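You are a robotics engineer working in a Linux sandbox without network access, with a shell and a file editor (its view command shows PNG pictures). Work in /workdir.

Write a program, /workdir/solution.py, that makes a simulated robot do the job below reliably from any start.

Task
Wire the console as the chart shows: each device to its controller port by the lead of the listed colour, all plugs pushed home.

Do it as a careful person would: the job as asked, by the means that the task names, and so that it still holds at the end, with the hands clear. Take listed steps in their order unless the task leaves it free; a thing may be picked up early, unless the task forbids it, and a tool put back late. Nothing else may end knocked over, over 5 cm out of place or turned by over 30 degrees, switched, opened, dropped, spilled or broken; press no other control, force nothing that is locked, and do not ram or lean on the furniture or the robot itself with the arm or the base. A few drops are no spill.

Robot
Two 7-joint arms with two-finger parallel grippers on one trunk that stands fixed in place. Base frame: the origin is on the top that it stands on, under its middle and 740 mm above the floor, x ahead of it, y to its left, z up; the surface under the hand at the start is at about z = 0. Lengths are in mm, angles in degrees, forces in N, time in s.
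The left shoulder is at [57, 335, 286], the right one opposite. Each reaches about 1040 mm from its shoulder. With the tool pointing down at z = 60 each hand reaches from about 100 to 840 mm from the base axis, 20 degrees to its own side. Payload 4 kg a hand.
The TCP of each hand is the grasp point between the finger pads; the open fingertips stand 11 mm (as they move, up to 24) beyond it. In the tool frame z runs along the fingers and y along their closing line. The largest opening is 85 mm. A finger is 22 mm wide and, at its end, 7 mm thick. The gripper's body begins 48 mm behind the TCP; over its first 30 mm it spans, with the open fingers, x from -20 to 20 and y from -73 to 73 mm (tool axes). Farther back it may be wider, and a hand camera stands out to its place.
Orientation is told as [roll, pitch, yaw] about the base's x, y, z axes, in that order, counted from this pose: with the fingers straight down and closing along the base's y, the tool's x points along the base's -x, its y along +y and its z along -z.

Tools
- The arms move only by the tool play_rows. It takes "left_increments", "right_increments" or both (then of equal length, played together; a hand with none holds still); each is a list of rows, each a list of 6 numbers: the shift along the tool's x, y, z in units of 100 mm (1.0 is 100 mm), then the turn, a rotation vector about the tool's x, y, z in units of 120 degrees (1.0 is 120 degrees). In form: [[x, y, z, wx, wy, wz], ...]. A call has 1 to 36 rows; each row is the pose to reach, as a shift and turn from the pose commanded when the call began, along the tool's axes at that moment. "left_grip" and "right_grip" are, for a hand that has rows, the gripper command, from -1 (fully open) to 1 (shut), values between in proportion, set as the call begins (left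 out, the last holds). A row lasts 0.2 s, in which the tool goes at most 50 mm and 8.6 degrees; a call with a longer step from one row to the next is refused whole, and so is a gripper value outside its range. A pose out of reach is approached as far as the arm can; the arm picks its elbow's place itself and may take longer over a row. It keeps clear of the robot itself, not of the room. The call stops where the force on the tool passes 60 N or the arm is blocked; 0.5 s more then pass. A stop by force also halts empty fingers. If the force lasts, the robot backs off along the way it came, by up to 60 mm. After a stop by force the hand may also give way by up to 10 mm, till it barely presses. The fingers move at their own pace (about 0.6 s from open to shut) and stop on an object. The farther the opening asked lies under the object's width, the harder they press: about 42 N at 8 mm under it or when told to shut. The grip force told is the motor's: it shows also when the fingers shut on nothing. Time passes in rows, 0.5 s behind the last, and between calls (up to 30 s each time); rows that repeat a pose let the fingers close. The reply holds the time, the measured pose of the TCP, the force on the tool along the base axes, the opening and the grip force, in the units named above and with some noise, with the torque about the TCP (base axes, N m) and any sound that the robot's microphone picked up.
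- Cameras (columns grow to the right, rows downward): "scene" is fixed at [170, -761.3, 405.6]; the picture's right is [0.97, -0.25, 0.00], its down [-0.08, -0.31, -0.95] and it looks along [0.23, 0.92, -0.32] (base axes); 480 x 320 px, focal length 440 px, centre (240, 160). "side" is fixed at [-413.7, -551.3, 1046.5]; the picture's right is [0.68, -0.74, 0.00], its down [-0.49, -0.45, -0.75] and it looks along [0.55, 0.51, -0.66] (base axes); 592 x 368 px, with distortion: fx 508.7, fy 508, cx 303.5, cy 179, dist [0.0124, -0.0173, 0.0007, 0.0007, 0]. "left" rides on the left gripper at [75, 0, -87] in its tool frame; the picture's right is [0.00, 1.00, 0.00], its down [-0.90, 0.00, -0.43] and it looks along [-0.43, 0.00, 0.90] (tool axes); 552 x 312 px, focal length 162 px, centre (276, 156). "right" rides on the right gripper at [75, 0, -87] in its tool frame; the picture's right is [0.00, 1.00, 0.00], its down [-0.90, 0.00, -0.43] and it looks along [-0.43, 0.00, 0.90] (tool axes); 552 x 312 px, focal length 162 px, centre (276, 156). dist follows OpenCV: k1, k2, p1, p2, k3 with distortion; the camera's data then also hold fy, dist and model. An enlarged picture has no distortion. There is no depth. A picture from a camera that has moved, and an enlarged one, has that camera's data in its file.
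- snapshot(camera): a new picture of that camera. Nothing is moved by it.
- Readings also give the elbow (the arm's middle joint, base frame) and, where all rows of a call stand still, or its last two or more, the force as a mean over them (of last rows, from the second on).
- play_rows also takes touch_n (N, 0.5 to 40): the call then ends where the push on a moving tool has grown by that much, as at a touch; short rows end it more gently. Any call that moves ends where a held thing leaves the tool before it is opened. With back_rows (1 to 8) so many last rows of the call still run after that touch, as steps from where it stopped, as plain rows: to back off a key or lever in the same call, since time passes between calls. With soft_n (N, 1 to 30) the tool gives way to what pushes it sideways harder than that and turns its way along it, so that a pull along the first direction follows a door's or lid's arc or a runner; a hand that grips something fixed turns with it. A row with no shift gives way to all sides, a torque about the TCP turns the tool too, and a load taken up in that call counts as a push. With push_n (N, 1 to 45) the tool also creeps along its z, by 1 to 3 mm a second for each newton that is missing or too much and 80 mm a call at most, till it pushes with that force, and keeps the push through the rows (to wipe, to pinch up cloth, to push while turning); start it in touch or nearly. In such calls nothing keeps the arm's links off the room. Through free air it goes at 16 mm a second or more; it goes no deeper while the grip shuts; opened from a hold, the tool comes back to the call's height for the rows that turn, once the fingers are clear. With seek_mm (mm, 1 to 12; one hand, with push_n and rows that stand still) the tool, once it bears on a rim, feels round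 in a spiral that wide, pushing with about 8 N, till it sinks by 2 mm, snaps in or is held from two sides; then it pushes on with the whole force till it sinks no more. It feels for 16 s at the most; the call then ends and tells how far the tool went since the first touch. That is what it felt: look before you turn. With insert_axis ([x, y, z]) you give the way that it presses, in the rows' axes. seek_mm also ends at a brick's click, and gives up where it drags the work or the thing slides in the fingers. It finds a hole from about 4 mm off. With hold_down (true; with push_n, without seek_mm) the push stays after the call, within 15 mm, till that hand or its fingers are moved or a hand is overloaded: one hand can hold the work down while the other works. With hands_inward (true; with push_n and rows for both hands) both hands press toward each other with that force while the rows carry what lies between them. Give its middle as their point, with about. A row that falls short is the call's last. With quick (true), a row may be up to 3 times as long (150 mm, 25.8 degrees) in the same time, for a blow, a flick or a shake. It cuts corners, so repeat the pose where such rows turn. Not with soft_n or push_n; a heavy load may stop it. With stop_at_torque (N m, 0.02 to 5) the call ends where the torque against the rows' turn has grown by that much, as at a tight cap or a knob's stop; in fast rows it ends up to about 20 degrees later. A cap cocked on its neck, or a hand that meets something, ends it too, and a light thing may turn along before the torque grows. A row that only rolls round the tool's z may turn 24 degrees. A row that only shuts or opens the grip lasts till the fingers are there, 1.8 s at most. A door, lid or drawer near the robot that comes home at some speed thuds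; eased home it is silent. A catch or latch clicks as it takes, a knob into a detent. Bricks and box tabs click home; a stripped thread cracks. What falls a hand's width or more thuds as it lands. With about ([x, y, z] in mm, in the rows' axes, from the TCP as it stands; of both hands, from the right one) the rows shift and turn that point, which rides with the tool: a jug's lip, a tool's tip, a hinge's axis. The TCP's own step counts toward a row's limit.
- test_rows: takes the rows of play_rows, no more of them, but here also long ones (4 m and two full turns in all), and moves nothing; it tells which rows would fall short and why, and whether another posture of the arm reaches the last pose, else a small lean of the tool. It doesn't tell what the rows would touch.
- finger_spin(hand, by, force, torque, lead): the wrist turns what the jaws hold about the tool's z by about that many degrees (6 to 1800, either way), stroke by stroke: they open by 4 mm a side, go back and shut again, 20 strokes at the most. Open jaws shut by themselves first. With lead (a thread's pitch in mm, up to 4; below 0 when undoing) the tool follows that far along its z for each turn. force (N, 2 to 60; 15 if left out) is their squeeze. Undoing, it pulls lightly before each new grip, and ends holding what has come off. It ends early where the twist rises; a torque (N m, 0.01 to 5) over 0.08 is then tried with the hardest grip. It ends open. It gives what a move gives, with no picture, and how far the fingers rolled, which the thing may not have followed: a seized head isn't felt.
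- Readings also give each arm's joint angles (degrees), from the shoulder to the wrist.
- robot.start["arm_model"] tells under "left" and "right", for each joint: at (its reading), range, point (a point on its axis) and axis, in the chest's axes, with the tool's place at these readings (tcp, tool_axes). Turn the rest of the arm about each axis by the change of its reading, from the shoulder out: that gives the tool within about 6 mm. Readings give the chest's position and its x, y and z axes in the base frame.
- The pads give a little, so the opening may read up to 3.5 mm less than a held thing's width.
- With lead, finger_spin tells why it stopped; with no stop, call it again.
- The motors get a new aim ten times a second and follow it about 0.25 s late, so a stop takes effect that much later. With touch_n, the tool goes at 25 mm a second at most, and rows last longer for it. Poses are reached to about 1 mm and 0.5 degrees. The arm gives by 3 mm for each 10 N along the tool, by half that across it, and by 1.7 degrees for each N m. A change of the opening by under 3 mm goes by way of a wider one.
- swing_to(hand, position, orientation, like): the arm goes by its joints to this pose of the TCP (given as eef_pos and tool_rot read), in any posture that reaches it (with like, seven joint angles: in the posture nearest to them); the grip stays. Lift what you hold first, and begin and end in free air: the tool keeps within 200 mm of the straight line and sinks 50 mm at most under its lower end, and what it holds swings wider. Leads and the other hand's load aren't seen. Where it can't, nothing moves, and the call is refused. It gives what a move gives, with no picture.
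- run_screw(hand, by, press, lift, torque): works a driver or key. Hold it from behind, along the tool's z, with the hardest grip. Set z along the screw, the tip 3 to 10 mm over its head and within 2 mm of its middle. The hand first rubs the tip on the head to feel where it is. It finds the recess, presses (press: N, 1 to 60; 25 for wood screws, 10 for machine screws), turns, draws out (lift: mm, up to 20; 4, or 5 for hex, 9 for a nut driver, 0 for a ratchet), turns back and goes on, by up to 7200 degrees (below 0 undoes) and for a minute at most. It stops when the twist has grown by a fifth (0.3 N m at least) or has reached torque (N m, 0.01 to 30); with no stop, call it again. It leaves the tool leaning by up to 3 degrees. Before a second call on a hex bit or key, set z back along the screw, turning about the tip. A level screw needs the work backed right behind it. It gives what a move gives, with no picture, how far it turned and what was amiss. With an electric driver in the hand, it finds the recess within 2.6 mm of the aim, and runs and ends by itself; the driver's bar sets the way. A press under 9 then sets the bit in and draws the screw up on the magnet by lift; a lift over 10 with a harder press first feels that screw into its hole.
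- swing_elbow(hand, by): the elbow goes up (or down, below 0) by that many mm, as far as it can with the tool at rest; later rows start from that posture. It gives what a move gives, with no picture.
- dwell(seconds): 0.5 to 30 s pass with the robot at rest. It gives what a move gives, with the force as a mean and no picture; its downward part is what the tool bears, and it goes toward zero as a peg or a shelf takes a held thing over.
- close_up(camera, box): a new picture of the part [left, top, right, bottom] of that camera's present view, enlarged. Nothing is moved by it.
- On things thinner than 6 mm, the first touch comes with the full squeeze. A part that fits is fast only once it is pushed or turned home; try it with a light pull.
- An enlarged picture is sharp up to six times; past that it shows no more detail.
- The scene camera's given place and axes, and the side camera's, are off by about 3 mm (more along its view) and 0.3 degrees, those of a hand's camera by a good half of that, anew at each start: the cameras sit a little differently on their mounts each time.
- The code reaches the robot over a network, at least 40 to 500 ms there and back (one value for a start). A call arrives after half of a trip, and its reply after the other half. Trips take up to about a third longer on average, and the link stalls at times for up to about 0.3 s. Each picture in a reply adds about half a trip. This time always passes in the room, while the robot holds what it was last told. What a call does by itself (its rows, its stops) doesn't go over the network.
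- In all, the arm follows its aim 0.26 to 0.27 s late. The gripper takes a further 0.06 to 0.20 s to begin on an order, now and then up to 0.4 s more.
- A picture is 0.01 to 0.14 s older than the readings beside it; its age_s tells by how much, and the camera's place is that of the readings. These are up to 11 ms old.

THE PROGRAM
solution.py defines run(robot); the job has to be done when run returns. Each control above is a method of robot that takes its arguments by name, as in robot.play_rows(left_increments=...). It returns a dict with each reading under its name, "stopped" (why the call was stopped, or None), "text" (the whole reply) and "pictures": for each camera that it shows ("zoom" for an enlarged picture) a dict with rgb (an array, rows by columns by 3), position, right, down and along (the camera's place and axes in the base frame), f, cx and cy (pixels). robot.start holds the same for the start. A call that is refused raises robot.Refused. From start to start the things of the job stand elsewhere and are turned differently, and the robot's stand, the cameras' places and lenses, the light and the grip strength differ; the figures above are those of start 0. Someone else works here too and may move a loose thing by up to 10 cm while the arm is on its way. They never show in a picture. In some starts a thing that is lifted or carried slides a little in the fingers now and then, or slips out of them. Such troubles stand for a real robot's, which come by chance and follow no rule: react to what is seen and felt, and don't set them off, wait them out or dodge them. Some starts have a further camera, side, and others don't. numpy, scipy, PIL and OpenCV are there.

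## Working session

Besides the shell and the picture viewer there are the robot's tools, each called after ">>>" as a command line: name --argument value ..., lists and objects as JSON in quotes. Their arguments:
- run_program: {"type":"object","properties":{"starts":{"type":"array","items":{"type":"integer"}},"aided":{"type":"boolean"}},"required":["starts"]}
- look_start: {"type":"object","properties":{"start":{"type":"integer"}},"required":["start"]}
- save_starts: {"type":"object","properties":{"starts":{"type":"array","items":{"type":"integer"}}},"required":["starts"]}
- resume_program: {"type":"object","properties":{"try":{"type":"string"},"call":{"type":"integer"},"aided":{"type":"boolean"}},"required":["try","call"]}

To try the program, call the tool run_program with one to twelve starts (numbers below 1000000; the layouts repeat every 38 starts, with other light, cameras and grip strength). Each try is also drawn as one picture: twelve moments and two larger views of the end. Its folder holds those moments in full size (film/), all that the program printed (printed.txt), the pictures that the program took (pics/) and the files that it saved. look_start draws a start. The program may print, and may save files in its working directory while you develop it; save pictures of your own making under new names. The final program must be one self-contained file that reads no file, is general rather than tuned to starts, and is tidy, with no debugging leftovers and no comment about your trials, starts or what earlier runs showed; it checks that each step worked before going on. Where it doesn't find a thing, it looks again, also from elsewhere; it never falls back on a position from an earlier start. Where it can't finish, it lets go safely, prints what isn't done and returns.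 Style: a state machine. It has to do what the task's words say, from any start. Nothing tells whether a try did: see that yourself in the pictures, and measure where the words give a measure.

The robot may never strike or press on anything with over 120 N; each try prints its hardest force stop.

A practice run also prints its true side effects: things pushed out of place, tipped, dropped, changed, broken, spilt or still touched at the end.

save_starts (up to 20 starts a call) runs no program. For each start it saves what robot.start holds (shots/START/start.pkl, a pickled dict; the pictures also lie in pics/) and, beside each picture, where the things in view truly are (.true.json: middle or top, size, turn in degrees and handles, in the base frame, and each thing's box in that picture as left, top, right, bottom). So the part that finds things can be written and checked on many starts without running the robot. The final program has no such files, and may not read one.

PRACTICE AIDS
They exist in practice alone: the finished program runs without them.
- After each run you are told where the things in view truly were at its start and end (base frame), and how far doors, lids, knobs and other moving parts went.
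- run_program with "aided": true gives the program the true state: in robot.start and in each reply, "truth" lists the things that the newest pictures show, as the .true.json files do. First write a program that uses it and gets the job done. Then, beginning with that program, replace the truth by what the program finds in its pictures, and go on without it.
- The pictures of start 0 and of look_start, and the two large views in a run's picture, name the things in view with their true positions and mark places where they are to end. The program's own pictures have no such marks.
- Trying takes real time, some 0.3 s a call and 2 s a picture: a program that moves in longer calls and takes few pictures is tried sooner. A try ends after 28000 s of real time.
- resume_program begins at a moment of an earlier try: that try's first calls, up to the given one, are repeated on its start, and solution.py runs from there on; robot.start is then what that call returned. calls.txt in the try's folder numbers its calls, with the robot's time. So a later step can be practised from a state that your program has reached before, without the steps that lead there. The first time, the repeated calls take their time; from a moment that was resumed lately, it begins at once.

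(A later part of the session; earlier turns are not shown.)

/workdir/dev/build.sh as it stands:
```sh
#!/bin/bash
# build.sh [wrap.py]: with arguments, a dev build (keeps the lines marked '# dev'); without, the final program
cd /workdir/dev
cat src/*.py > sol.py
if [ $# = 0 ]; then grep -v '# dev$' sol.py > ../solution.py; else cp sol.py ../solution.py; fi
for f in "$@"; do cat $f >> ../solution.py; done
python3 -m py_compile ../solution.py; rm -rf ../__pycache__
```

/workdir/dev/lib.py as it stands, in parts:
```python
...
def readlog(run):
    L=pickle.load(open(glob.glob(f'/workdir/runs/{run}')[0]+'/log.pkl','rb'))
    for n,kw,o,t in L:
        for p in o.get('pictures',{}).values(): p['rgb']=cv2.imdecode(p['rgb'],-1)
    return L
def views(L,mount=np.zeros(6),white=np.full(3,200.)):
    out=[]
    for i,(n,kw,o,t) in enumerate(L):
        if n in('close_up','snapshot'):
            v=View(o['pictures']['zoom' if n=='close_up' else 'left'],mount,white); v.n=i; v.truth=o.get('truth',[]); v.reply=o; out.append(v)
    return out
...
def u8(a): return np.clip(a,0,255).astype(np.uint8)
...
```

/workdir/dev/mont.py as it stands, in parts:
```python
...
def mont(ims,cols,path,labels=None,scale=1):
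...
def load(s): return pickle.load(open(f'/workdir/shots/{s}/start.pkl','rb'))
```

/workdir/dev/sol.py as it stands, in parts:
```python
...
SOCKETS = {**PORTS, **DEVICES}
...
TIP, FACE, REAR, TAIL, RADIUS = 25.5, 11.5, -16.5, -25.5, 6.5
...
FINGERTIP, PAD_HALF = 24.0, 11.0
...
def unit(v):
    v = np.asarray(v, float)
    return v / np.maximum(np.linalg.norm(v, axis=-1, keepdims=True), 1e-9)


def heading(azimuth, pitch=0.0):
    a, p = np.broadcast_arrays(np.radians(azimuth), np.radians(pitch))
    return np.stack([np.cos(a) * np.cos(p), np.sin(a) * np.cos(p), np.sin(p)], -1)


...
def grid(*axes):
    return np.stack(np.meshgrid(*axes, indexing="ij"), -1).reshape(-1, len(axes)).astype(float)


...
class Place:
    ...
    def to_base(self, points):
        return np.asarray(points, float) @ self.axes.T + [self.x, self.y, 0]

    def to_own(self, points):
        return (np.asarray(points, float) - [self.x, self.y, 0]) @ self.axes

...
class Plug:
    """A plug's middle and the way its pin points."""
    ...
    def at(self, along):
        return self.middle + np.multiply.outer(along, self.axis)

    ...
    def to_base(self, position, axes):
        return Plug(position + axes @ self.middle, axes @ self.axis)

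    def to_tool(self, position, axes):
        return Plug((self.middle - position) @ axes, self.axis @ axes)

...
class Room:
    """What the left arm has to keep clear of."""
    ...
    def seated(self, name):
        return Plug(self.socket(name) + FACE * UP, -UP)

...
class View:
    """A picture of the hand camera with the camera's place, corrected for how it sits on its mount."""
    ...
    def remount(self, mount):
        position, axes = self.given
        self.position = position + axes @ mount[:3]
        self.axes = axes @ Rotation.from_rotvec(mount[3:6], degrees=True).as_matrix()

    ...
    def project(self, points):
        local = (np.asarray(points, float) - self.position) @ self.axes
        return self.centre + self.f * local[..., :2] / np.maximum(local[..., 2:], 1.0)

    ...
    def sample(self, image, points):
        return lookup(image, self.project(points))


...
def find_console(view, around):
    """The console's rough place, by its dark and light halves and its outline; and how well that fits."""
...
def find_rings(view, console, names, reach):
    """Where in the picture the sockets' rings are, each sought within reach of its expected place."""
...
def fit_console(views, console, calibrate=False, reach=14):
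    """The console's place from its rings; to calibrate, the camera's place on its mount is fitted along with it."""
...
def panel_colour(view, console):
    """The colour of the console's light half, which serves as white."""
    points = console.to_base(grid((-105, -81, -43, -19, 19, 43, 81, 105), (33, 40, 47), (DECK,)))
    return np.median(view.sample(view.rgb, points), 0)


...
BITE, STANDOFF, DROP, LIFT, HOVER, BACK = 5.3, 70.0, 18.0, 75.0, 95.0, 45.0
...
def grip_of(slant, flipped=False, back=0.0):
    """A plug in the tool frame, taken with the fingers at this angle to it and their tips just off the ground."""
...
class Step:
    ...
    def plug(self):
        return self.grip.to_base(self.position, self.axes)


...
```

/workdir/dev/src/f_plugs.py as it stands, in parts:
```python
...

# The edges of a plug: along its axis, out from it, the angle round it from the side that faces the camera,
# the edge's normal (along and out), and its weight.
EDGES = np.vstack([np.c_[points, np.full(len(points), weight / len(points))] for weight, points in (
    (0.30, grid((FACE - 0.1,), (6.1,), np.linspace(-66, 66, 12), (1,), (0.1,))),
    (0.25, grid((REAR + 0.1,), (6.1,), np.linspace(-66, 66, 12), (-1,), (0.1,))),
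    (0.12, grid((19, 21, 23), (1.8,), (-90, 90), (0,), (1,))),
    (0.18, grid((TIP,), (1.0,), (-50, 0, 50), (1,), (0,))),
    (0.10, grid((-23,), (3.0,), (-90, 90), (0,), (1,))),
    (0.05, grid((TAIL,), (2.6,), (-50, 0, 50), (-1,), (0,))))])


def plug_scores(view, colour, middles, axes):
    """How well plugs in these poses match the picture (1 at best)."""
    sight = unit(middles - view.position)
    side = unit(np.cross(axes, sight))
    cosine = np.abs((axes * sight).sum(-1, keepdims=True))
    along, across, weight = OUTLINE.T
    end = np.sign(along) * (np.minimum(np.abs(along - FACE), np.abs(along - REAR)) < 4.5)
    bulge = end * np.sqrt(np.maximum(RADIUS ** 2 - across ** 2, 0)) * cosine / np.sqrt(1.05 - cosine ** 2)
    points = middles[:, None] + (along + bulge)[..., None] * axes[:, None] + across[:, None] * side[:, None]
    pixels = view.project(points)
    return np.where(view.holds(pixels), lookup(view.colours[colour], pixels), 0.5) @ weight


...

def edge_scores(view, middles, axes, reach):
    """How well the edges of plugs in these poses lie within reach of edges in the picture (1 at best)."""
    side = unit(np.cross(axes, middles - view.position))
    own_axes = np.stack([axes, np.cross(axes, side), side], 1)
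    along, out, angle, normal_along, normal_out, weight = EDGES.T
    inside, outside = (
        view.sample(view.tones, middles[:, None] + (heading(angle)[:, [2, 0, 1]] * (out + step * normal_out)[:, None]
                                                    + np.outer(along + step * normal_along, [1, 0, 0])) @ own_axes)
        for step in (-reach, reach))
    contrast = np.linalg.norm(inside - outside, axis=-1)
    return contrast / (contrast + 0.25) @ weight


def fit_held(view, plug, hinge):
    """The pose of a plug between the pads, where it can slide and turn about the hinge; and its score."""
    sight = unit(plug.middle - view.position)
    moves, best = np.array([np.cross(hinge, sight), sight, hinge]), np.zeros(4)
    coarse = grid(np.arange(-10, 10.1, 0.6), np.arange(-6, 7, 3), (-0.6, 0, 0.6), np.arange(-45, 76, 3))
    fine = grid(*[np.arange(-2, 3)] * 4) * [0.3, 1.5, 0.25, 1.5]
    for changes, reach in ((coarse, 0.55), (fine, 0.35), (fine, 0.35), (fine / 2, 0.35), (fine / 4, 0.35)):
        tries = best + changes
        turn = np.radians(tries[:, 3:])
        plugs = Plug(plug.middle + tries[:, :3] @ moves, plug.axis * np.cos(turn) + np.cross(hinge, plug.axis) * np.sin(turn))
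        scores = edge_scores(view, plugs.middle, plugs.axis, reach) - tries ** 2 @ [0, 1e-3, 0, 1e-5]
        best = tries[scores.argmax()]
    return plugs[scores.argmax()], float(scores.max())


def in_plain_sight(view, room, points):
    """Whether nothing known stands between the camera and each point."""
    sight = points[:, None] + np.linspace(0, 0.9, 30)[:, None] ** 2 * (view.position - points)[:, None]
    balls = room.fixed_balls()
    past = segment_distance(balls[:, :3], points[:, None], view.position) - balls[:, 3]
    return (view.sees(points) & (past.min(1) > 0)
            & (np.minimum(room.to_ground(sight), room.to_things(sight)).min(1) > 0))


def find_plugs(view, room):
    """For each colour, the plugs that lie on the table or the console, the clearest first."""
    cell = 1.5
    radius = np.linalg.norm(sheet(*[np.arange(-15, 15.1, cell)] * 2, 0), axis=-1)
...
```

View /workdir/view/a.png

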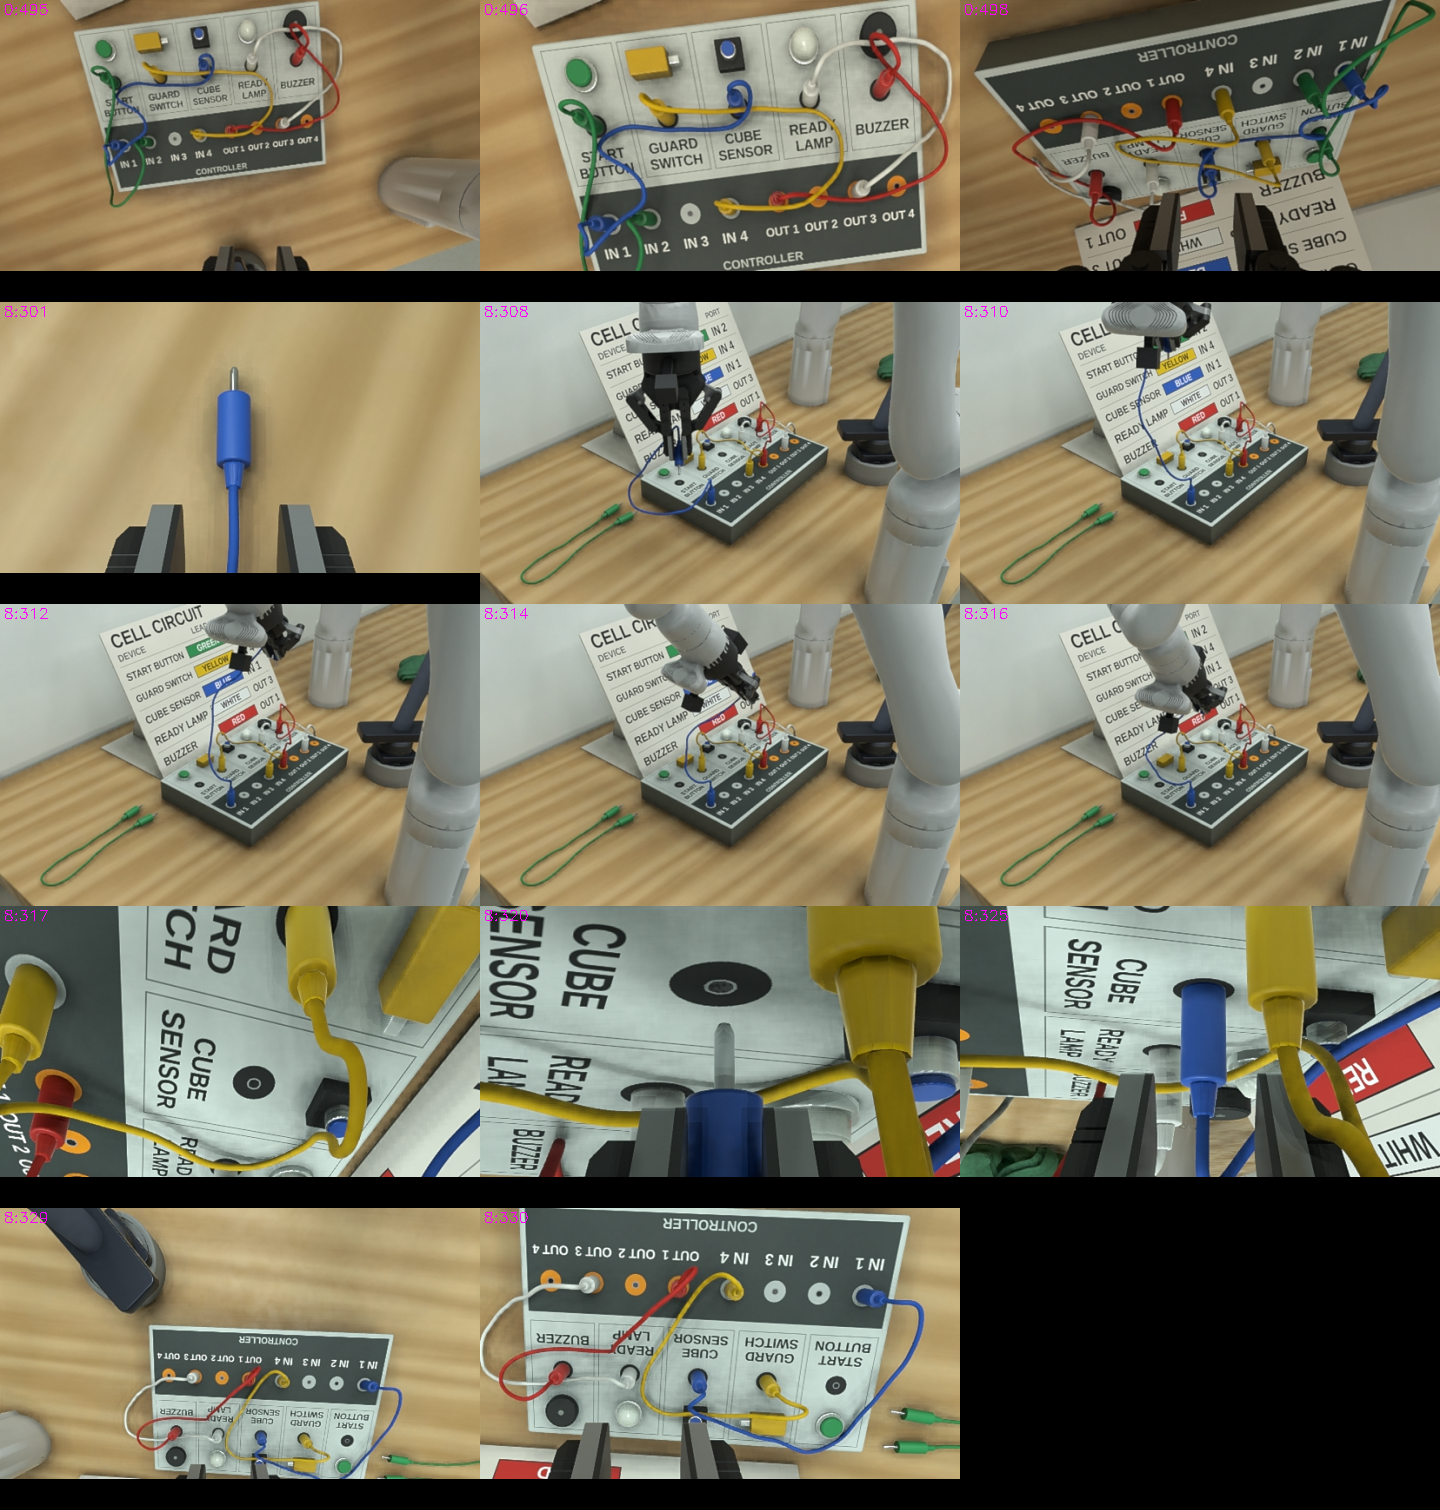

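```bash
cd /workdir/dev; python3 - <<'EOF'
import re
s=open('src/f_plugs.py').read()
a=s.index('# The edges of a plug'); b=s.index('def plug_scores')
s=s[:a]+'''# The edges of a plug: along its axis, out from it, the angle round it from the side that faces the camera,
# the edge's normal (along and out), and its weight.
EDGES = np.vstack([np.c_[points, np.full(len(points), weight / len(points))] for weight, points in (
    (0.30, grid((FACE - 0.1,), (6.2,), np.linspace(-70, 70, 12), (1,), (0.1,))),
    (0.30, grid((REAR + 0.1,), (6.2,), np.linspace(-70, 70, 12), (-1,), (0.1,))),
    (0.12, grid((19, 21, 23), (1.75,), (-90, 90), (0,), (1,))),
    (0.13, grid((TIP - 0.1,), (0.9,), (-70, 0, 70), (1,), (0,))),
    (0.10, grid((-23,), (3.0,), (-90, 90), (0,), (1,))),
    (0.05, grid((TAIL,), (2.6,), (-50, 0, 50), (-1,), (0,))))])


'''+s[b:]
a=s.index('def edge_scores'); b=s.index('def in_plain_sight')
s=s[:a]+'''def edge_scores(view, middles, axes, reach):
    """How well the edges of plugs in these poses lie within reach of edges in the picture (0.5 is very well)."""
    side = unit(np.cross(axes, middles - view.position))
    own_axes = np.stack([axes, np.cross(axes, side), side], 1)
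    along, out, angle, normal_along, normal_out, weight = EDGES.T
    profile = [view.sample(view.tones, middles[:, None] + (heading(angle)[:, [2, 0, 1]] * (out + step * normal_out)[:, None]
                                                          + np.outer(along + step * normal_along, [1, 0, 0])) @ own_axes)
               for step in reach * np.array([-3, -1, 1, 3])]
    contrasts = np.linalg.norm(np.diff(profile, axis=0), axis=-1)
    return contrasts[1] / (contrasts.sum(0) + 0.12) @ weight


def fit_held(view, plug, position, axes):
    """The pose of a plug between the pads of a hand in this pose, where it may have slid and turned; and its score.

    Its distance from the camera shows poorly, so it is taken to pass through the same spot of the pads as before.
    """
    hinge, sight = axes[:, 1], unit(plug.middle - view.position)
    pivot = plug.at((position + (FINGERTIP - BITE) * axes[:, 2] - plug.middle) @ plug.axis)
    moves, best = np.array([np.cross(hinge, sight), sight, hinge]), np.zeros(4)
    coarse = grid(np.arange(-12, 12.1, 0.5), np.arange(-6, 7, 3), (-0.5, 0, 0.5), np.arange(-45, 76, 3))
    fine = grid(*[np.arange(-2, 3)] * 4) * [0.3, 1.5, 0.25, 1.5]
    for changes, reach in ((coarse, 0.5), (fine, 0.3), (fine, 0.25), (fine / 2, 0.25), (fine / 4, 0.25)):
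        tries = best + changes
        turn = np.radians(tries[:, 3:])
        plugs = Plug(plug.middle + tries[:, :3] @ moves, plug.axis * np.cos(turn) + np.cross(hinge, plug.axis) * np.sin(turn))
        astray = np.cross(plugs.middle - pivot, plugs.axis) @ hinge
        scores = (edge_scores(view, plugs.middle, plugs.axis, reach)
                  - 0.1 * astray ** 2 / (astray ** 2 + 16) - 0.05 * tries[:, 3] ** 2 / (tries[:, 3] ** 2 + 150))
        best = tries[scores.argmax()]
    return plugs[scores.argmax()], float(scores.max())


def standing_height(views, plug, colour):
    """How far above its pose at home a plug is seen to stand, and how well it matches the pictures there."""
    shifts = grid((-1, 0, 1), (-1, 0, 1), np.arange(-2, 14))
    middles, axes = plug.middle + shifts, np.tile(plug.axis, (len(shifts), 1))
    scores = np.mean([edge_scores(view, middles, axes, 0.8) + 0.3 * plug_scores(view, colour, middles, axes)
                      for view in views], 0)
    return shifts[scores.argmax(), 2], float(scores.max())


'''+s[b:]
open('src/f_plugs.py','w').write(s)
EOF
./build.sh wrap.py; cat > t_ins.py <<'EOF'
from lib import *
CH={'START BUTTON':'green','IN 2':'green','GUARD SWITCH':'yellow','IN 4':'yellow','CUBE SENSOR':'blue','IN 1':'blue','READY LAMP':'white','OUT 3':'white','BUZZER':'red','OUT 1':'red'}
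I=[]
for r in ('011_start4','011_start8','011_start10'):
    L=readlog(r); V=views(L)
    c,_=find_console(V[0],(330,90)); c,_=fit_console(V[:1],c)
    k=[i for i,l in enumerate(open(f'/workdir/runs/{r}/printed.txt').read().split('The chart says')[0].split('\n')) if 'close_up' in l or 'snapshot' in l]; n=len(k)
    c,m=fit_console([V[n+j] for j in(-6,-5,-2,-1)],c,True); w=panel_colour(V[n-5],c)
    for v in V: v.remount(m); v.white=w
    E=V[-3:]; c2=fit_console(E,c)[0] if 0 else c
    room=Room(); room.console=c
    print(r,[np.round(c.to_own(v.position)).tolist() for v in E])
    for name in SOCKETS:
        col=CH.get(name,'white')
        print(f'  {name:13s}{CH.get(name,"-"):7s}',[(int(h),round(s,2)) for h,s in [standing_height([v],room.seated(name),col) for v in E]+[standing_height(E,room.seated(name),col)]],[len(find_rings(v,c,[name],4)) for v in E])
    I+=[u8(v.rgb) for v in E]
mont(I,3,'/workdir/view/a.png')
EOF
python3 t_ins.py
cat > t_held.py <<'EOF'
from lib import *
H=[o for o in pickle.load(open('/workdir/dev/held012.pkl','rb')) if o['kind']=='hover']
def fit(o):
    v=View(o['pic'],o['mount'],np.full(3,200.)); g=grip_of(o['slant'],back=o['back'])
    p,s=fit_held(v,g.to_base(*o['pose']),*o['pose']); t=p.to_tool(*o['pose'])
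    return v,p,s,t.at(TIP)-g.at(TIP),np.degrees(np.arctan2(t.axis[0],t.axis[2]))-o['slant'],g
if __name__=='__main__':
    out=[]
    for o in H:
        v,p,s,d,a,g=fit(o); fw=d@[g.axis[2],0,-g.axis[0]]
        out.append(f"{o['run'][9:]}:{o['n']} {s:.2f} a{a:+.0f} f{fw:+.1f} t{d@g.axis:+.1f}")
    print(' | '.join(out))
EOF
python3 t_held.py
```

```text
011_start4 [[-2.0, -228.0, 260.0], [-261.0, -57.0, 258.0], [202.0, -99.0, 278.0]]
  IN 1         blue    [(-1, 0.54), (-2, 0.59), (2, 0.4), (1, 0.49)] [0, 0, 0]
  IN 2         green   [(-1, 0.59), (-1, 0.51), (3, 0.47), (0, 0.49)] [0, 0, 0]
  IN 3         -       [(4, 0.35), (0, 0.33), (-2, 0.34), (-2, 0.32)] [1, 0, 0]
  IN 4         yellow  [(-1, 0.45), (-1, 0.53), (-1, 0.54), (-1, 0.5)] [0, 0, 0]
  OUT 1        red     [(-2, 0.5), (-1, 0.46), (-1, 0.53), (0, 0.49)] [0, 0, 0]
  OUT 2        -       [(8, 0.37), (3, 0.35), (11, 0.25), (10, 0.3)] [1, 0, 1]
  OUT 3        white   [(2, 0.45), (-2, 0.45), (7, 0.41), (2, 0.43)] [0, 0, 0]
  OUT 4        -       [(13, 0.33), (-2, 0.28), (4, 0.22), (-2, 0.25)] [1, 0, 1]
  START BUTTON green   [(-1, 0.52), (0, 0.53), (-1, 0.51), (-1, 0.51)] [0, 1, 1]
  GUARD SWITCH yellow  [(-1, 0.48), (-2, 0.47), (-1, 0.49), (-1, 0.48)] [0, 0, 0]
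  CUBE SENSOR  blue    [(-1, 0.58), (-2, 0.49), (0, 0.57), (-1, 0.53)] [1, 0, 1]
  READY LAMP   white   [(2, 0.3), (2, 0.32), (-1, 0.31), (2, 0.29)] [1, 0, 0]
  BUZZER       red     [(-2, 0.48), (-1, 0.47), (-2, 0.5), (-1, 0.46)] [1, 0, 0]
011_start8 [[-53.0, -191.0, 291.0], [-262.0, -61.0, 261.0], [199.0, -101.0, 281.0]]
  IN 1         blue    [(0, 0.63), (1, 0.6), (2, 0.48), (0, 0.54)] [0, 0, 0]
  IN 2         green   [(2, 0.55), (2, 0.54), (-1, 0.6), (0, 0.54)] [0, 0, 0]
  IN 3         -       [(12, 0.3), (4, 0.32), (-2, 0.33), (-2, 0.29)] [1, 0, 0]
  IN 4         yellow  [(-1, 0.58), (-1, 0.6), (-1, 0.55), (0, 0.54)] [0, 0, 0]
  OUT 1        red     [(-1, 0.64), (0, 0.5), (-1, 0.61), (0, 0.56)] [0, 0, 0]
  OUT 2        -       [(13, 0.31), (9, 0.39), (13, 0.28), (11, 0.29)] [1, 0, 1]
  OUT 3        white   [(1, 0.54), (1, 0.53), (0, 0.46), (2, 0.49)] [0, 0, 0]
  OUT 4        -       [(11, 0.38), (6, 0.35), (8, 0.32), (8, 0.32)] [1, 0, 1]
  START BUTTON green   [(0, 0.53), (0, 0.57), (-1, 0.6), (-1, 0.55)] [1, 1, 1]
  GUARD SWITCH yellow  [(-2, 0.47), (-2, 0.58), (-2, 0.59), (-1, 0.52)] [0, 0, 0]
  CUBE SENSOR  blue    [(-1, 0.56), (-1, 0.59), (-1, 0.6), (-2, 0.57)] [1, 0, 0]
  READY LAMP   white   [(-1, 0.43), (2, 0.41), (0, 0.42), (1, 0.41)] [0, 0, 0]
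  BUZZER       red     [(-1, 0.57), (-2, 0.6), (-2, 0.58), (-1, 0.55)] [0, 0, 0]
011_start10 [[-49.0, -188.0, 287.0], [-260.0, -61.0, 256.0], [198.0, -98.0, 277.0]]
  IN 1         blue    [(0, 0.45), (0, 0.53), (1, 0.48), (0, 0.48)] [0, 0, 0]
  IN 2         green   [(-1, 0.58), (1, 0.53), (1, 0.59), (-1, 0.53)] [0, 0, 0]
  IN 3         -       [(13, 0.34), (10, 0.34), (-2, 0.34), (-2, 0.29)] [1, 0, 0]
  IN 4         yellow  [(0, 0.56), (1, 0.56), (-1, 0.51), (0, 0.54)] [0, 0, 0]
  OUT 1        red     [(-1, 0.56), (3, 0.47), (-1, 0.62), (-1, 0.53)] [0, 0, 0]
  OUT 2        -       [(13, 0.31), (6, 0.38), (11, 0.24), (10, 0.29)] [1, 0, 0]
  OUT 3        white   [(4, 0.55), (-1, 0.46), (-1, 0.47), (2, 0.48)] [0, 0, 0]
  OUT 4        -       [(4, 0.27), (-1, 0.33), (8, 0.21), (4, 0.25)] [0, 0, 1]
  START BUTTON green   [(0, 0.59), (-1, 0.55), (-2, 0.52), (-2, 0.53)] [0, 1, 0]
  GUARD SWITCH yellow  [(-2, 0.48), (0, 0.54), (-2, 0.54), (-1, 0.51)] [0, 0, 0]
  CUBE SENSOR  blue    [(0, 0.53), (-1, 0.6), (-1, 0.53), (-2, 0.54)] [1, 1, 1]
  READY LAMP   white   [(2, 0.34), (2, 0.39), (1, 0.37), (2, 0.34)] [0, 0, 0]
  BUZZER       red     [(-1, 0.6), (-1, 0.52), (-2, 0.52), (-1, 0.51)] [0, 0, 0]
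0:39 0.38 a-2 f-1.1 t-0.2 | 0:65 0.46 a-1 f-2.4 t+1.6 | 0:108 0.48 a-1 f-1.6 t-0.1 | 0:128 0.48 a-1 f-2.1 t-0.0 | 0:151 0.41 a-3 f-1.4 t+1.5 | 0:200 0.40 a-2 f-1.5 t+0.3 | 0:224 0.49 a-1 f-1.6 t+1.1 | 0:274 0.47 a-1 f-2.1 t-0.5 | 0:298 0.48 a-1 f-1.6 t+1.0 | 0:350 0.50 a+0 f-0.7 t+0.3 | 0:375 0.47 a+1 f-1.5 t+1.3 | 1:37 0.39 a-2 f-1.3 t+0.9 | 1:63 0.37 a-2 f-2.8 t+1.2 | 1:92 0.44 a-2 f-1.3 t+2.6 | 1:113 0.40 a-0 f+0.6 t-1.2 | 1:123 0.32 a-0 f-0.3 t+2.7 | 1:138 0.31 a+3 f+2.2 t+7.2 | 1:175 0.45 a-1 f-1.2 t+1.4 | 1:230 0.36 a-2 f-1.8 t-1.0 | 1:271 0.42 a-1 f-1.6 t+0.2 | 13:47 0.43 a-2 f-0.9 t+1.9 | 13:71 0.37 a-2 f-0.1 t-0.2 | 13:125 0.51 a-0 f-0.4 t+3.3 | 13:146 0.49 a-2 f-2.0 t-0.4 | 13:172 0.45 a-2 f-1.1 t-0.2 | 13:200 0.47 a-1 f-0.6 t+2.9 | 13:224 0.48 a+0 f-1.6 t+0.5 | 13:262 0.51 a-1 f-0.9 t+3.4 | 13:286 0.45 a-2 f-1.2 t-1.0 | 13:331 0.50 a-0 f-0.7 t+2.5 | 13:355 0.47 a-1 f-1.6 t+0.1 | 2:38 0.41 a-2 f-0.8 t-1.5 | 2:61 0.32 a+1 f+0.4 t-4.1 | 2:88 0.52 a-0 f+0.1 t-1.3 | 2:99 0.44 a+3 f+1.7 t-1.5 | 2:125 0.45 a+1 f+0.3 t+0.6 | 2:136 0.49 a+3 f+1.3 t+0.3 | 2:168 0.47 a-1 f-1.1 t-3.1 | 2:197 0.42 a-0 f-0.7 t+0.3 | 2:220 0.48 a+1 f-0.7 t+1.4 | 2:248 0.48 a-1 f-2.8 t-1.3 | 2:257 0.39 a+27 f+12.1 t-4.9 | 2:281 0.49 a-0 f-1.7 t+0.1 | 2:318 0.43 a-1 f-0.6 t+1.4 | 22:37 0.43 a+4 f+1.1 t+0.1 | 22:67 0.40 a-0 f+0.5 t-0.8 | 22:81 0.39 a-6 f-2.9 t-0.9 | 22:127 0.45 a-3 f-2.0 t-0.2 | 22:178 0.41 a-5 f-3.6 t-1.8 | 22:213 0.42 a+4 f+1.8 t-0.9 | 22:227 0.44 a+7 f+2.8 t-0.5 | 22:269 0.47 a+0 f-1.2 t-0.5 | 22:295 0.45 a+1 f-0.2 t-0.4 | 22:321 0.49 a+2 f-1.1 t+0.9 | 4:39 0.41 a-1 f-0.8 t+0.3 | 4:61 0.39 a+1 f-0.5 t+1.1 | 4:91 0.41 a-2 f-0.9 t+0.8 | 4:152 0.39 a-1 f-3.2 t+1.2 | 4:166 0.31 a-27 f-12.5 t-6.2 | 4:181 0.25 a-2 f-1.5 t-7.7 | 5:43 0.45 a-1 f-1.1 t+2.7 | 5:76 0.49 a-1 f-1.7 t-0.9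 | 5:108 0.49 a-1 f-1.0 t+2.5 | 5:128 0.43 a-4 f-3.2 t-0.5 | 5:153 0.48 a-1 f-1.8 t+0.3 | 5:162 0.40 a+12 f+6.5 t-3.6 | 5:183 0.49 a-1 f-1.2 t+0.3 | 5:210 0.43 a-2 f-1.4 t+1.8 | 5:234 0.49 a-0 f-2.2 t-1.2 | 5:279 0.47 a-1 f-1.2 t+2.4 | 5:306 0.46 a+0 f-1.6 t-0.3 | 5:336 0.52 a+0 f-0.2 t+1.7 | 6:46 0.39 a-0 f-0.1 t+0.9 | 6:70 0.34 a-2 f-1.3 t+2.5 | 6:101 0.40 a-2 f-1.2 t+1.8 | 6:121 0.43 a+3 f+1.4 t+2.6 | 6:149 0.45 a-2 f-2.3 t+1.7 | 6:176 0.40 a-2 f-1.1 t+2.4 | 6:200 0.41 a-0 f-0.6 t-1.3 | 6:231 0.46 a+3 f+0.7 t+2.1 | 6:261 0.47 a+2 f+0.2 t-0.9 | 6:298 0.44 a+6 f+2.1 t+0.5
```

View /workdir/view/a.png

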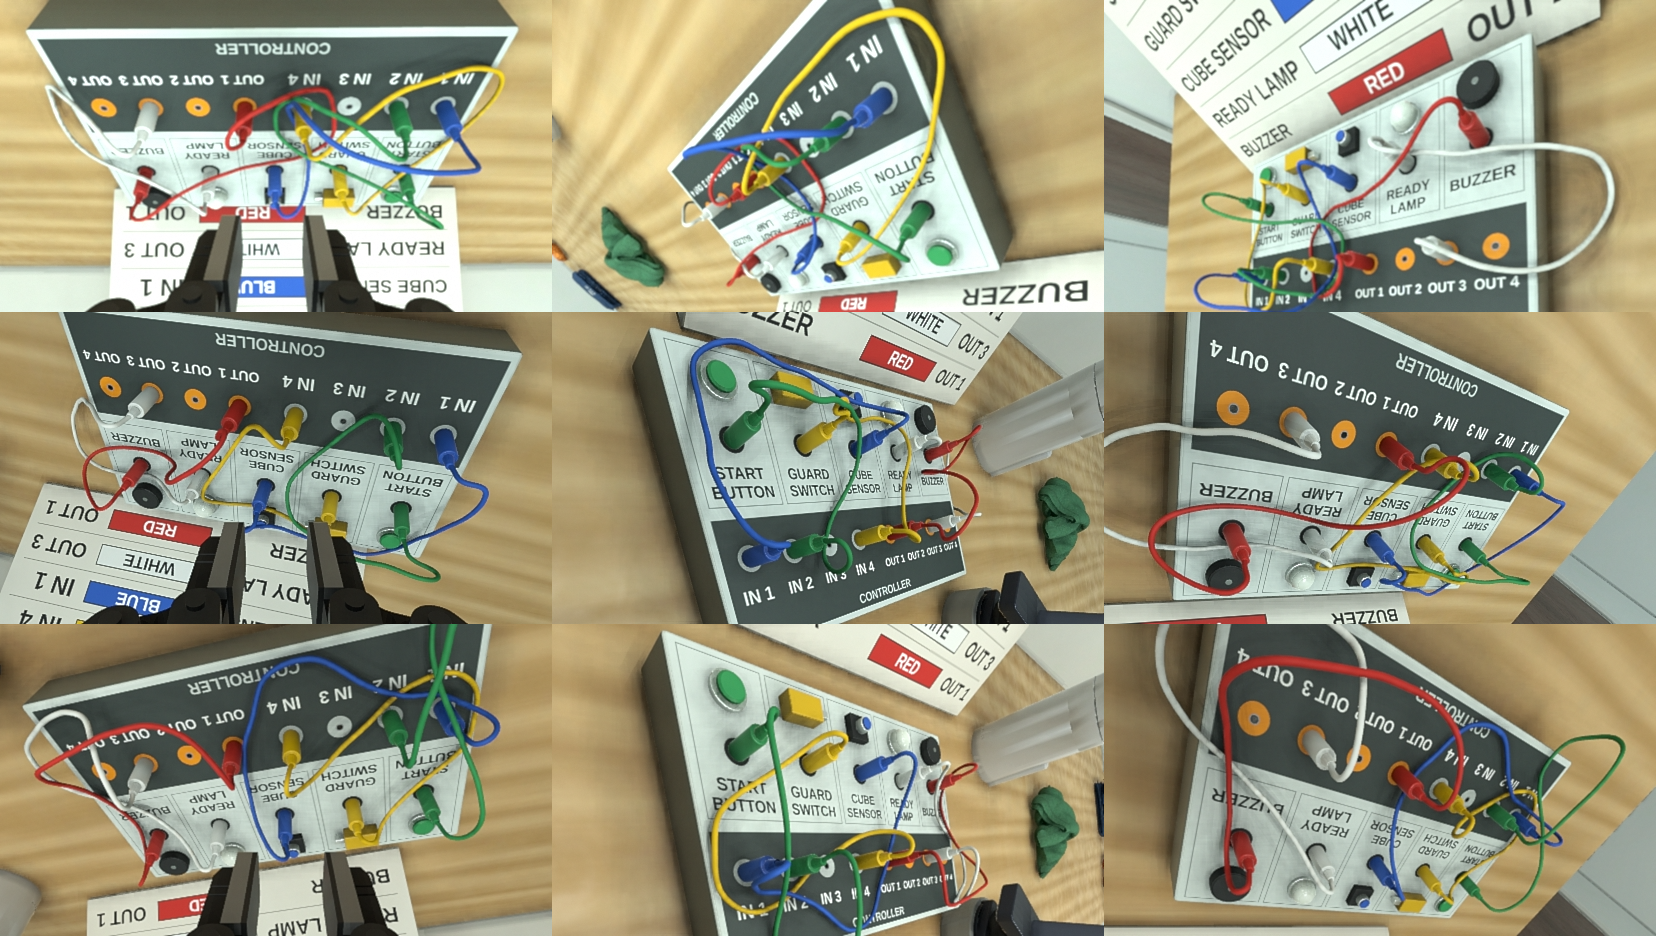

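```bash
cd /workdir/dev; python3 - <<'EOF'
s=open('src/f_plugs.py').read()
a=s.index('# The edges of a plug'); b=s.index('def plug_scores')
s=s[:a]+'''# The edges of a plug: along its axis, out from it, the angle round it from the side that faces the camera,
# the edge's normal (along and out), and its weight. Angles over 90 are the far rims of the body's ends.
EDGES = np.vstack([np.c_[points, np.full(len(points), weight / len(points))] for weight, points in (
    (0.20, grid((FACE - 0.1,), (6.2,), np.linspace(-66, 66, 9), (1,), (0,))),
    (0.10, grid((FACE - 0.1,), (6.2,), (-152, -138, -124, 124, 138, 152), (1,), (0,))),
    (0.20, grid((REAR + 0.1,), (6.2,), np.linspace(-66, 66, 9), (-1,), (0,))),
    (0.15, grid((REAR + 0.1,), (6.2,), (-136, -126, -116, 116, 126, 136), (-1,), (0,))),
    (0.10, grid((19, 22.5), (1.75,), (-90, 90), (0,), (1,))),
    (0.12, grid((TIP - 0.1,), (0.9,), (-70, 0, 70), (1,), (0,))),
    (0.07, grid((-23,), (3.0,), (-90, 90), (0,), (1,))),
    (0.06, grid((TAIL,), (2.6,), (-50, 0, 50), (-1,), (0,))))])


'''+s[b:]
a=s.index('def edge_scores'); b=s.index('def fit_held')
s=s[:a]+'''def edge_scores(view, middles, axes, reach):
    """How well the edges of plugs in these poses lie within reach of edges in the picture (0.5 is very well)."""
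    side = unit(np.cross(axes, middles - view.position))
    own_axes = np.stack([axes, np.cross(axes, side), side], 1)
    along, out, angle, normal_along, normal_out, weight = EDGES.T
    hidden = normal_along * (((view.position - middles) * axes).sum(1, keepdims=True) - along) < 0
    radial = heading(angle)[:, [2, 0, 1]] * np.where(hidden & (np.abs(angle) > 90), -1, 1)[..., None]
    points = middles[:, None] + (out[:, None] * radial + np.outer(along, [1, 0, 0])) @ own_axes
    normals = (normal_out[:, None] * radial + np.outer(normal_along, [1, 0, 0])) @ own_axes
    profile = [view.sample(view.tones, points + step * reach * normals) for step in (-3, -1, 1, 3)]
    contrasts = np.linalg.norm(np.diff(profile, axis=0), axis=-1)
    return contrasts[1] / (contrasts.sum(0) + 0.12) @ weight


'''+s[b:]
open('src/f_plugs.py','w').write(s)
EOF
./build.sh wrap.py; cat > t_held.py <<'EOF'
from lib import *
H=[o for o in pickle.load(open('/workdir/dev/held012.pkl','rb')) if o['kind']!='aim']
def pts(view,p):
    side=unit(np.cross(p.axis,p.middle-view.position)); A=np.stack([p.axis,np.cross(p.axis,side),side])
    s,r,a,n=EDGES.T[:4]; hid=n*((view.position-p.middle)@p.axis-s)<0
    return p.middle+(heading(a)[:,[2,0,1]]*(r*np.where(hid&(abs(a)>90),-1,1))[:,None]+np.outer(s,[1,0,0]))@A
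def show(v,p,Z=2):
    im=cv2.resize(u8(255*(v.rgb/255)**0.7),None,fx=Z,fy=Z,interpolation=cv2.INTER_CUBIC)
    P=v.project(pts(v,p))
    for q in P: cv2.circle(im,tuple(np.int32((q*Z+(Z-1)/2)*16)),16,(255,0,255),-1,16,4)
    x=int(P[:,0].mean()); return im[Z*20:Z*290,Z*(x-42):Z*(x+42)]
def fit(o):
    v=View(o['pic'],o['mount'],np.full(3,200.)); g=grip_of(o['slant'],back=o['back'])
    p,s=fit_held(v,g.to_base(*o['pose']),*o['pose']); t=p.to_tool(*o['pose'])
    return v,p,s,t.at(TIP)-g.at(TIP),np.degrees(np.arctan2(t.axis[0],t.axis[2]))-o['slant'],g
if __name__=='__main__':
    out=[];I=[];N=[];A={'lift':[],'hover':[]}
    for o in H:
        v,p,s,d,a,g=fit(o); fw=d@[g.axis[2],0,-g.axis[0]]
        t=f"{o['run'][9:]}:{o['n']}{o['kind'][0]} {s:.2f} a{a:+.0f} f{fw:+.1f} t{d@g.axis:+.1f}"
        if abs(a+1)>3.9 or s<0.3 or t.startswith(('22:67','22:81','1:123')): out.append(t); I.append(show(v,p)); N.append(t[:16])
        else: A[o['kind']].append((s,a,fw))
    print(' | '.join(out))
    for k,x in A.items(): print(k,len(x),np.mean(x,0),np.std(x,0))
    mont(I,11,'/workdir/view/a.png',N)
EOF
time python3 t_held.py
```

```text
1:59l 0.37 a+3 f+2.2 t+0.9 | 1:123h 0.31 a-0 f-0.5 t+2.7 | 1:138h 0.30 a+3 f+1.8 t+7.4 | 2:56l 0.29 a-1 f-0.6 t-3.5 | 2:99h 0.43 a+3 f+1.7 t-1.5 | 2:136h 0.49 a+3 f+0.8 t+0.6 | 2:257h 0.38 a+28 f+13.5 t-5.1 | 22:58l 0.27 a-12 f-4.1 t-2.2 | 22:67h 0.39 a-1 f+0.4 t-0.7 | 22:81h 0.39 a-4 f-2.8 t-0.7 | 22:213h 0.39 a+9 f+3.4 t-0.3 | 22:227h 0.40 a+4 f+2.5 t-0.9 | 4:91h 0.41 a+4 f+1.7 t+0.6 | 4:133l 0.11 a-4 f-2.6 t+10.5 | 4:166h 0.30 a-12 f-6.3 t-4.5 | 4:181h 0.25 a-1 f-1.0 t-7.6 | 5:162h 0.41 a+13 f+6.6 t-3.5 | 6:121h 0.41 a+3 f+1.2 t+2.7 | 6:231h 0.45 a+3 f+0.7 t+2.1 | 6:298h 0.40 a+6 f+2.1 t+0.5
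lift 64 [ 0.4  -0.38 -0.55] [0.04 1.06 0.81]
hover 66 [ 0.44 -1.13 -0.95] [0.04 1.12 0.97]
real	1m57.614s
user	2m5.034s
sys	0m16.670s
```

View /workdir/view/a.png

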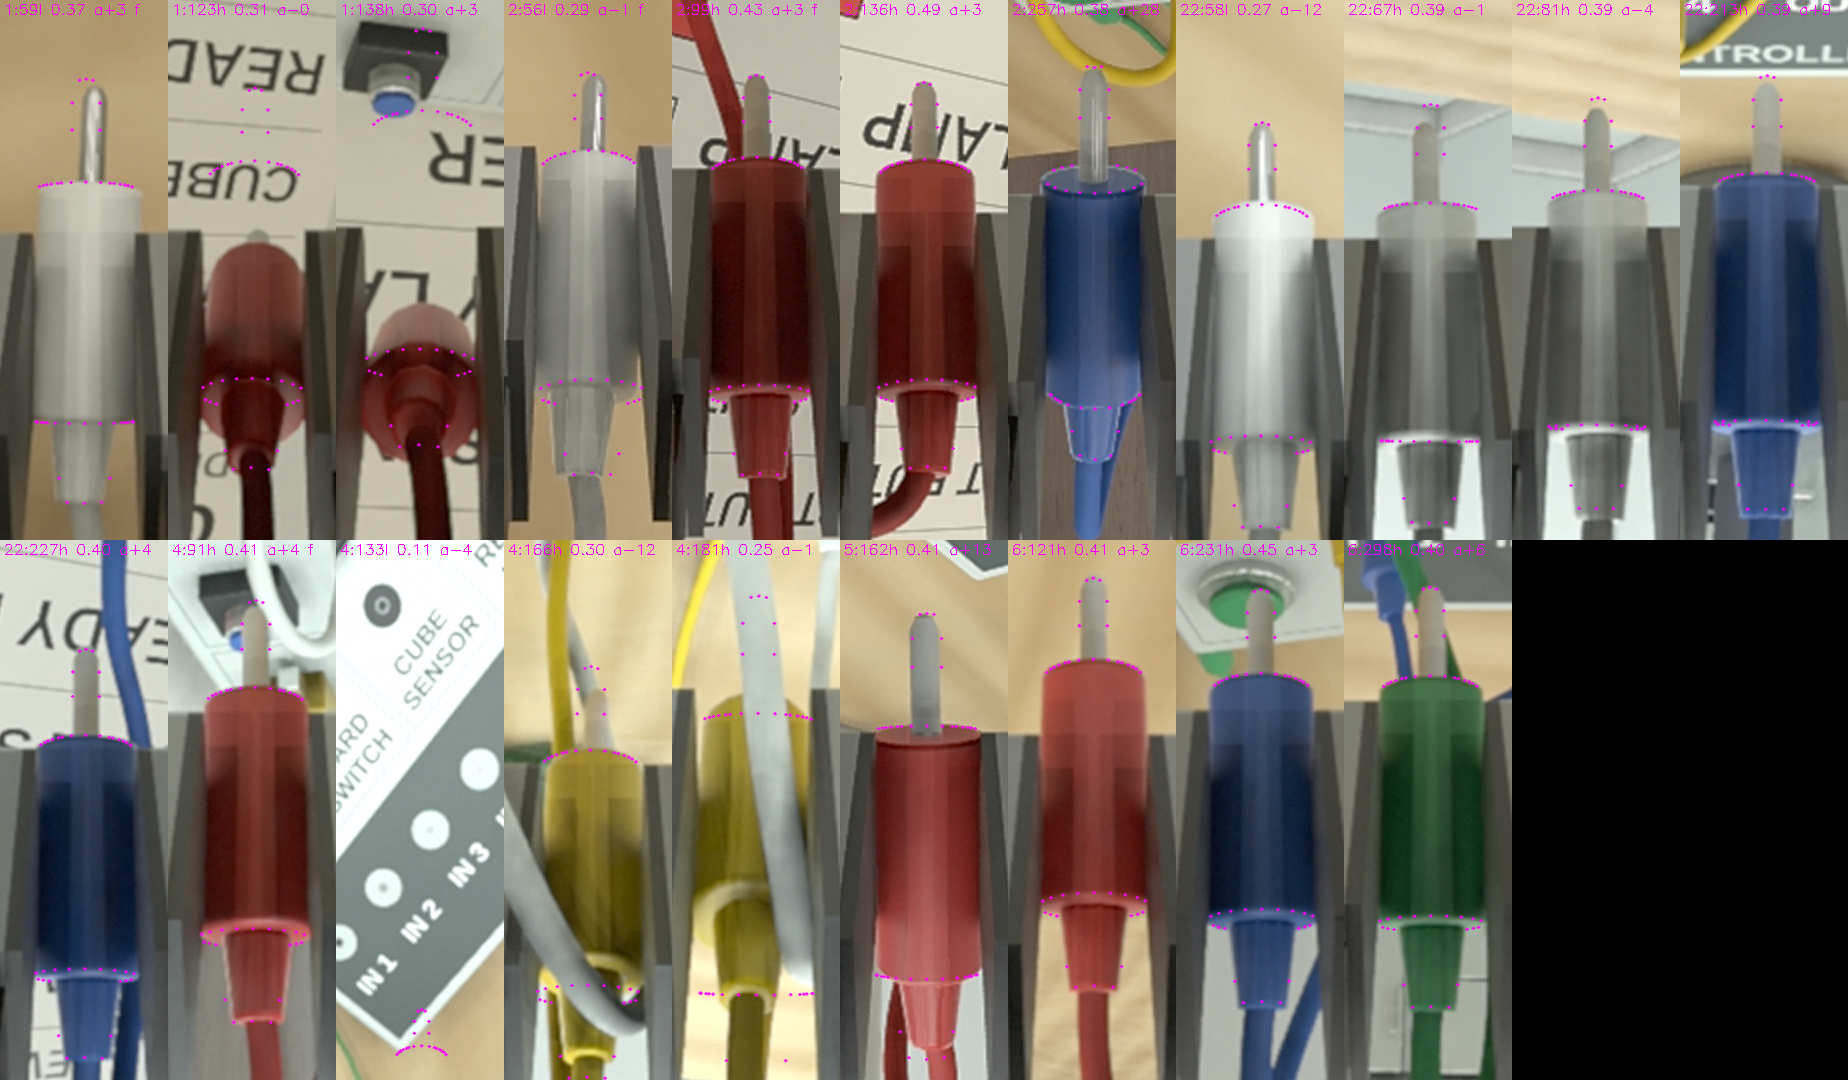

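```bash
cd /workdir/dev; python3 - <<'EOF'
s=open('src/f_plugs.py').read()
a=s.index('EDGES = np'); b=s.index('def plug_scores')
s=s[:a]+'''EDGES = np.vstack([np.c_[points, np.full(len(points), weight / len(points))] for weight, points in (
    (0.18, grid((FACE - 0.1,), (6.2,), np.linspace(-66, 66, 7), (1,), (0,))),
    (0.08, grid((FACE - 0.1,), (6.2,), (-150, -128, 128, 150), (1,), (0,))),
    (0.18, grid((REAR + 0.1,), (6.2,), np.linspace(-66, 66, 7), (-1,), (0,))),
    (0.10, grid((REAR + 0.1,), (6.2,), (-134, -120, 120, 134), (-1,), (0,))),
    (0.08, grid((19, 22.5), (1.75,), (-90, 90), (0,), (1,))),
    (0.20, grid((TIP - 0.1,), (0.6,), (-90, 0, 90), (1,), (0,))),
    (0.06, grid((-23,), (3.0,), (-90, 90), (0,), (1,))),
    (0.12, grid((TAIL,), (2.6,), (-60, 0, 60), (-1,), (0,))))])


'''+s[b:]
a=s.index('def fit_held'); b=s.index('def standing_height')
s=s[:a]+'''def fit_held(view, plug, position, axes):
    """The pose of a plug between the pads of a hand in this pose, where it may have slid and turned; and its score.

    Its distance from the camera shows poorly, so it is taken to pass near the same spot of the pads as before.
    """
    hinge, sight = axes[:, 1], unit(plug.middle - view.position)
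    pivot = plug.at((position + (FINGERTIP - BITE) * axes[:, 2] - plug.middle) @ plug.axis)
    moves = np.array([np.cross(hinge, sight), sight, hinge])
    coarse = grid(np.arange(-12, 12.1, 0.5), np.arange(-6, 7, 3), (-0.5, 0, 0.5), (-3, 0, 3))
    fine = grid(*[np.arange(-2, 3)] * 4) * [0.3, 1.2, 0.25, 1.2]
    fits = []
    for best in np.outer(np.arange(-54, 64, 9), [0, 0, 0, 1]):
        for changes, reach in ((coarse, 0.5), (fine, 0.3), (fine / 2, 0.25), (fine / 4, 0.25)):
            tries = best + changes
            turn = np.radians(tries[:, 3:])
            plugs = Plug(plug.middle + tries[:, :3] @ moves,
                         plug.axis * np.cos(turn) + np.cross(hinge, plug.axis) * np.sin(turn))
            astray = np.cross(plugs.middle - pivot, plugs.axis) @ hinge
            scores = (edge_scores(view, plugs.middle, plugs.axis, reach)
                      - 0.04 * astray ** 2 / (astray ** 2 + 6) - 0.02 * turn[:, 0] ** 2 / (turn[:, 0] ** 2 + 0.02))
            best = tries[scores.argmax()]
        fits.append((plugs[scores.argmax()], float(scores.max())))
    return max(fits, key=lambda fit: fit[1])


'''+s[b:]
open('src/f_plugs.py','w').write(s)
EOF
./build.sh wrap.py; time python3 t_held.py
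```

```text
0:274h 0.44 a+6 f+1.6 t-0.9 | 1:123h 0.35 a+28 f+12.8 t+0.1 | 1:138h 0.34 a+35 f+22.9 t+0.2 | 13:286h 0.45 a+3 f+2.5 t-1.6 | 13:355h 0.47 a+4 f+2.4 t-0.6 | 2:31l 0.39 a+8 f+3.4 t-1.6 | 2:56l 0.29 a-1 f+0.1 t-3.8 | 2:99h 0.43 a+7 f+3.5 t-2.0 | 2:136h 0.47 a+4 f+2.1 t+0.2 | 2:257h 0.39 a+27 f+12.6 t-5.0 | 22:37h 0.44 a+20 f+7.2 t-1.9 | 22:58l 0.31 a-14 f-2.6 t-2.4 | 22:67h 0.41 a-2 f+0.9 t-0.9 | 22:81h 0.38 a-13 f-1.8 t-2.3 | 22:213h 0.44 a+16 f+7.6 t-1.4 | 22:227h 0.42 a+8 f+2.8 t-0.3 | 22:321h 0.48 a+3 f-0.1 t+0.9 | 4:91h 0.42 a+3 f+1.5 t+0.4 | 4:133l 0.12 a-8 f-5.9 t+10.9 | 4:166h 0.32 a-26 f-10.6 t-6.2 | 4:181h 0.24 a+0 f-0.9 t-7.7 | 4:230l 0.42 a+3 f+2.0 t-1.1 | 5:162h 0.46 a+28 f+12.2 t-6.0 | 6:101h 0.38 a+4 f+1.8 t+1.2 | 6:121h 0.39 a+4 f+1.1 t+3.2 | 6:149h 0.46 a+3 f+1.5 t+1.1 | 6:231h 0.45 a+9 f+4.3 t+1.3 | 6:261h 0.44 a+3 f+0.5 t-0.8 | 6:298h 0.40 a+8 f+1.8 t+1.0
lift 63 [ 0.39 -0.02 -0.21] [0.04 1.17 0.83]
hover 58 [ 0.43 -0.35 -0.73] [0.04 1.23 1.13]
real	2m8.667s
user	1m55.316s
sys	0m13.008s
```

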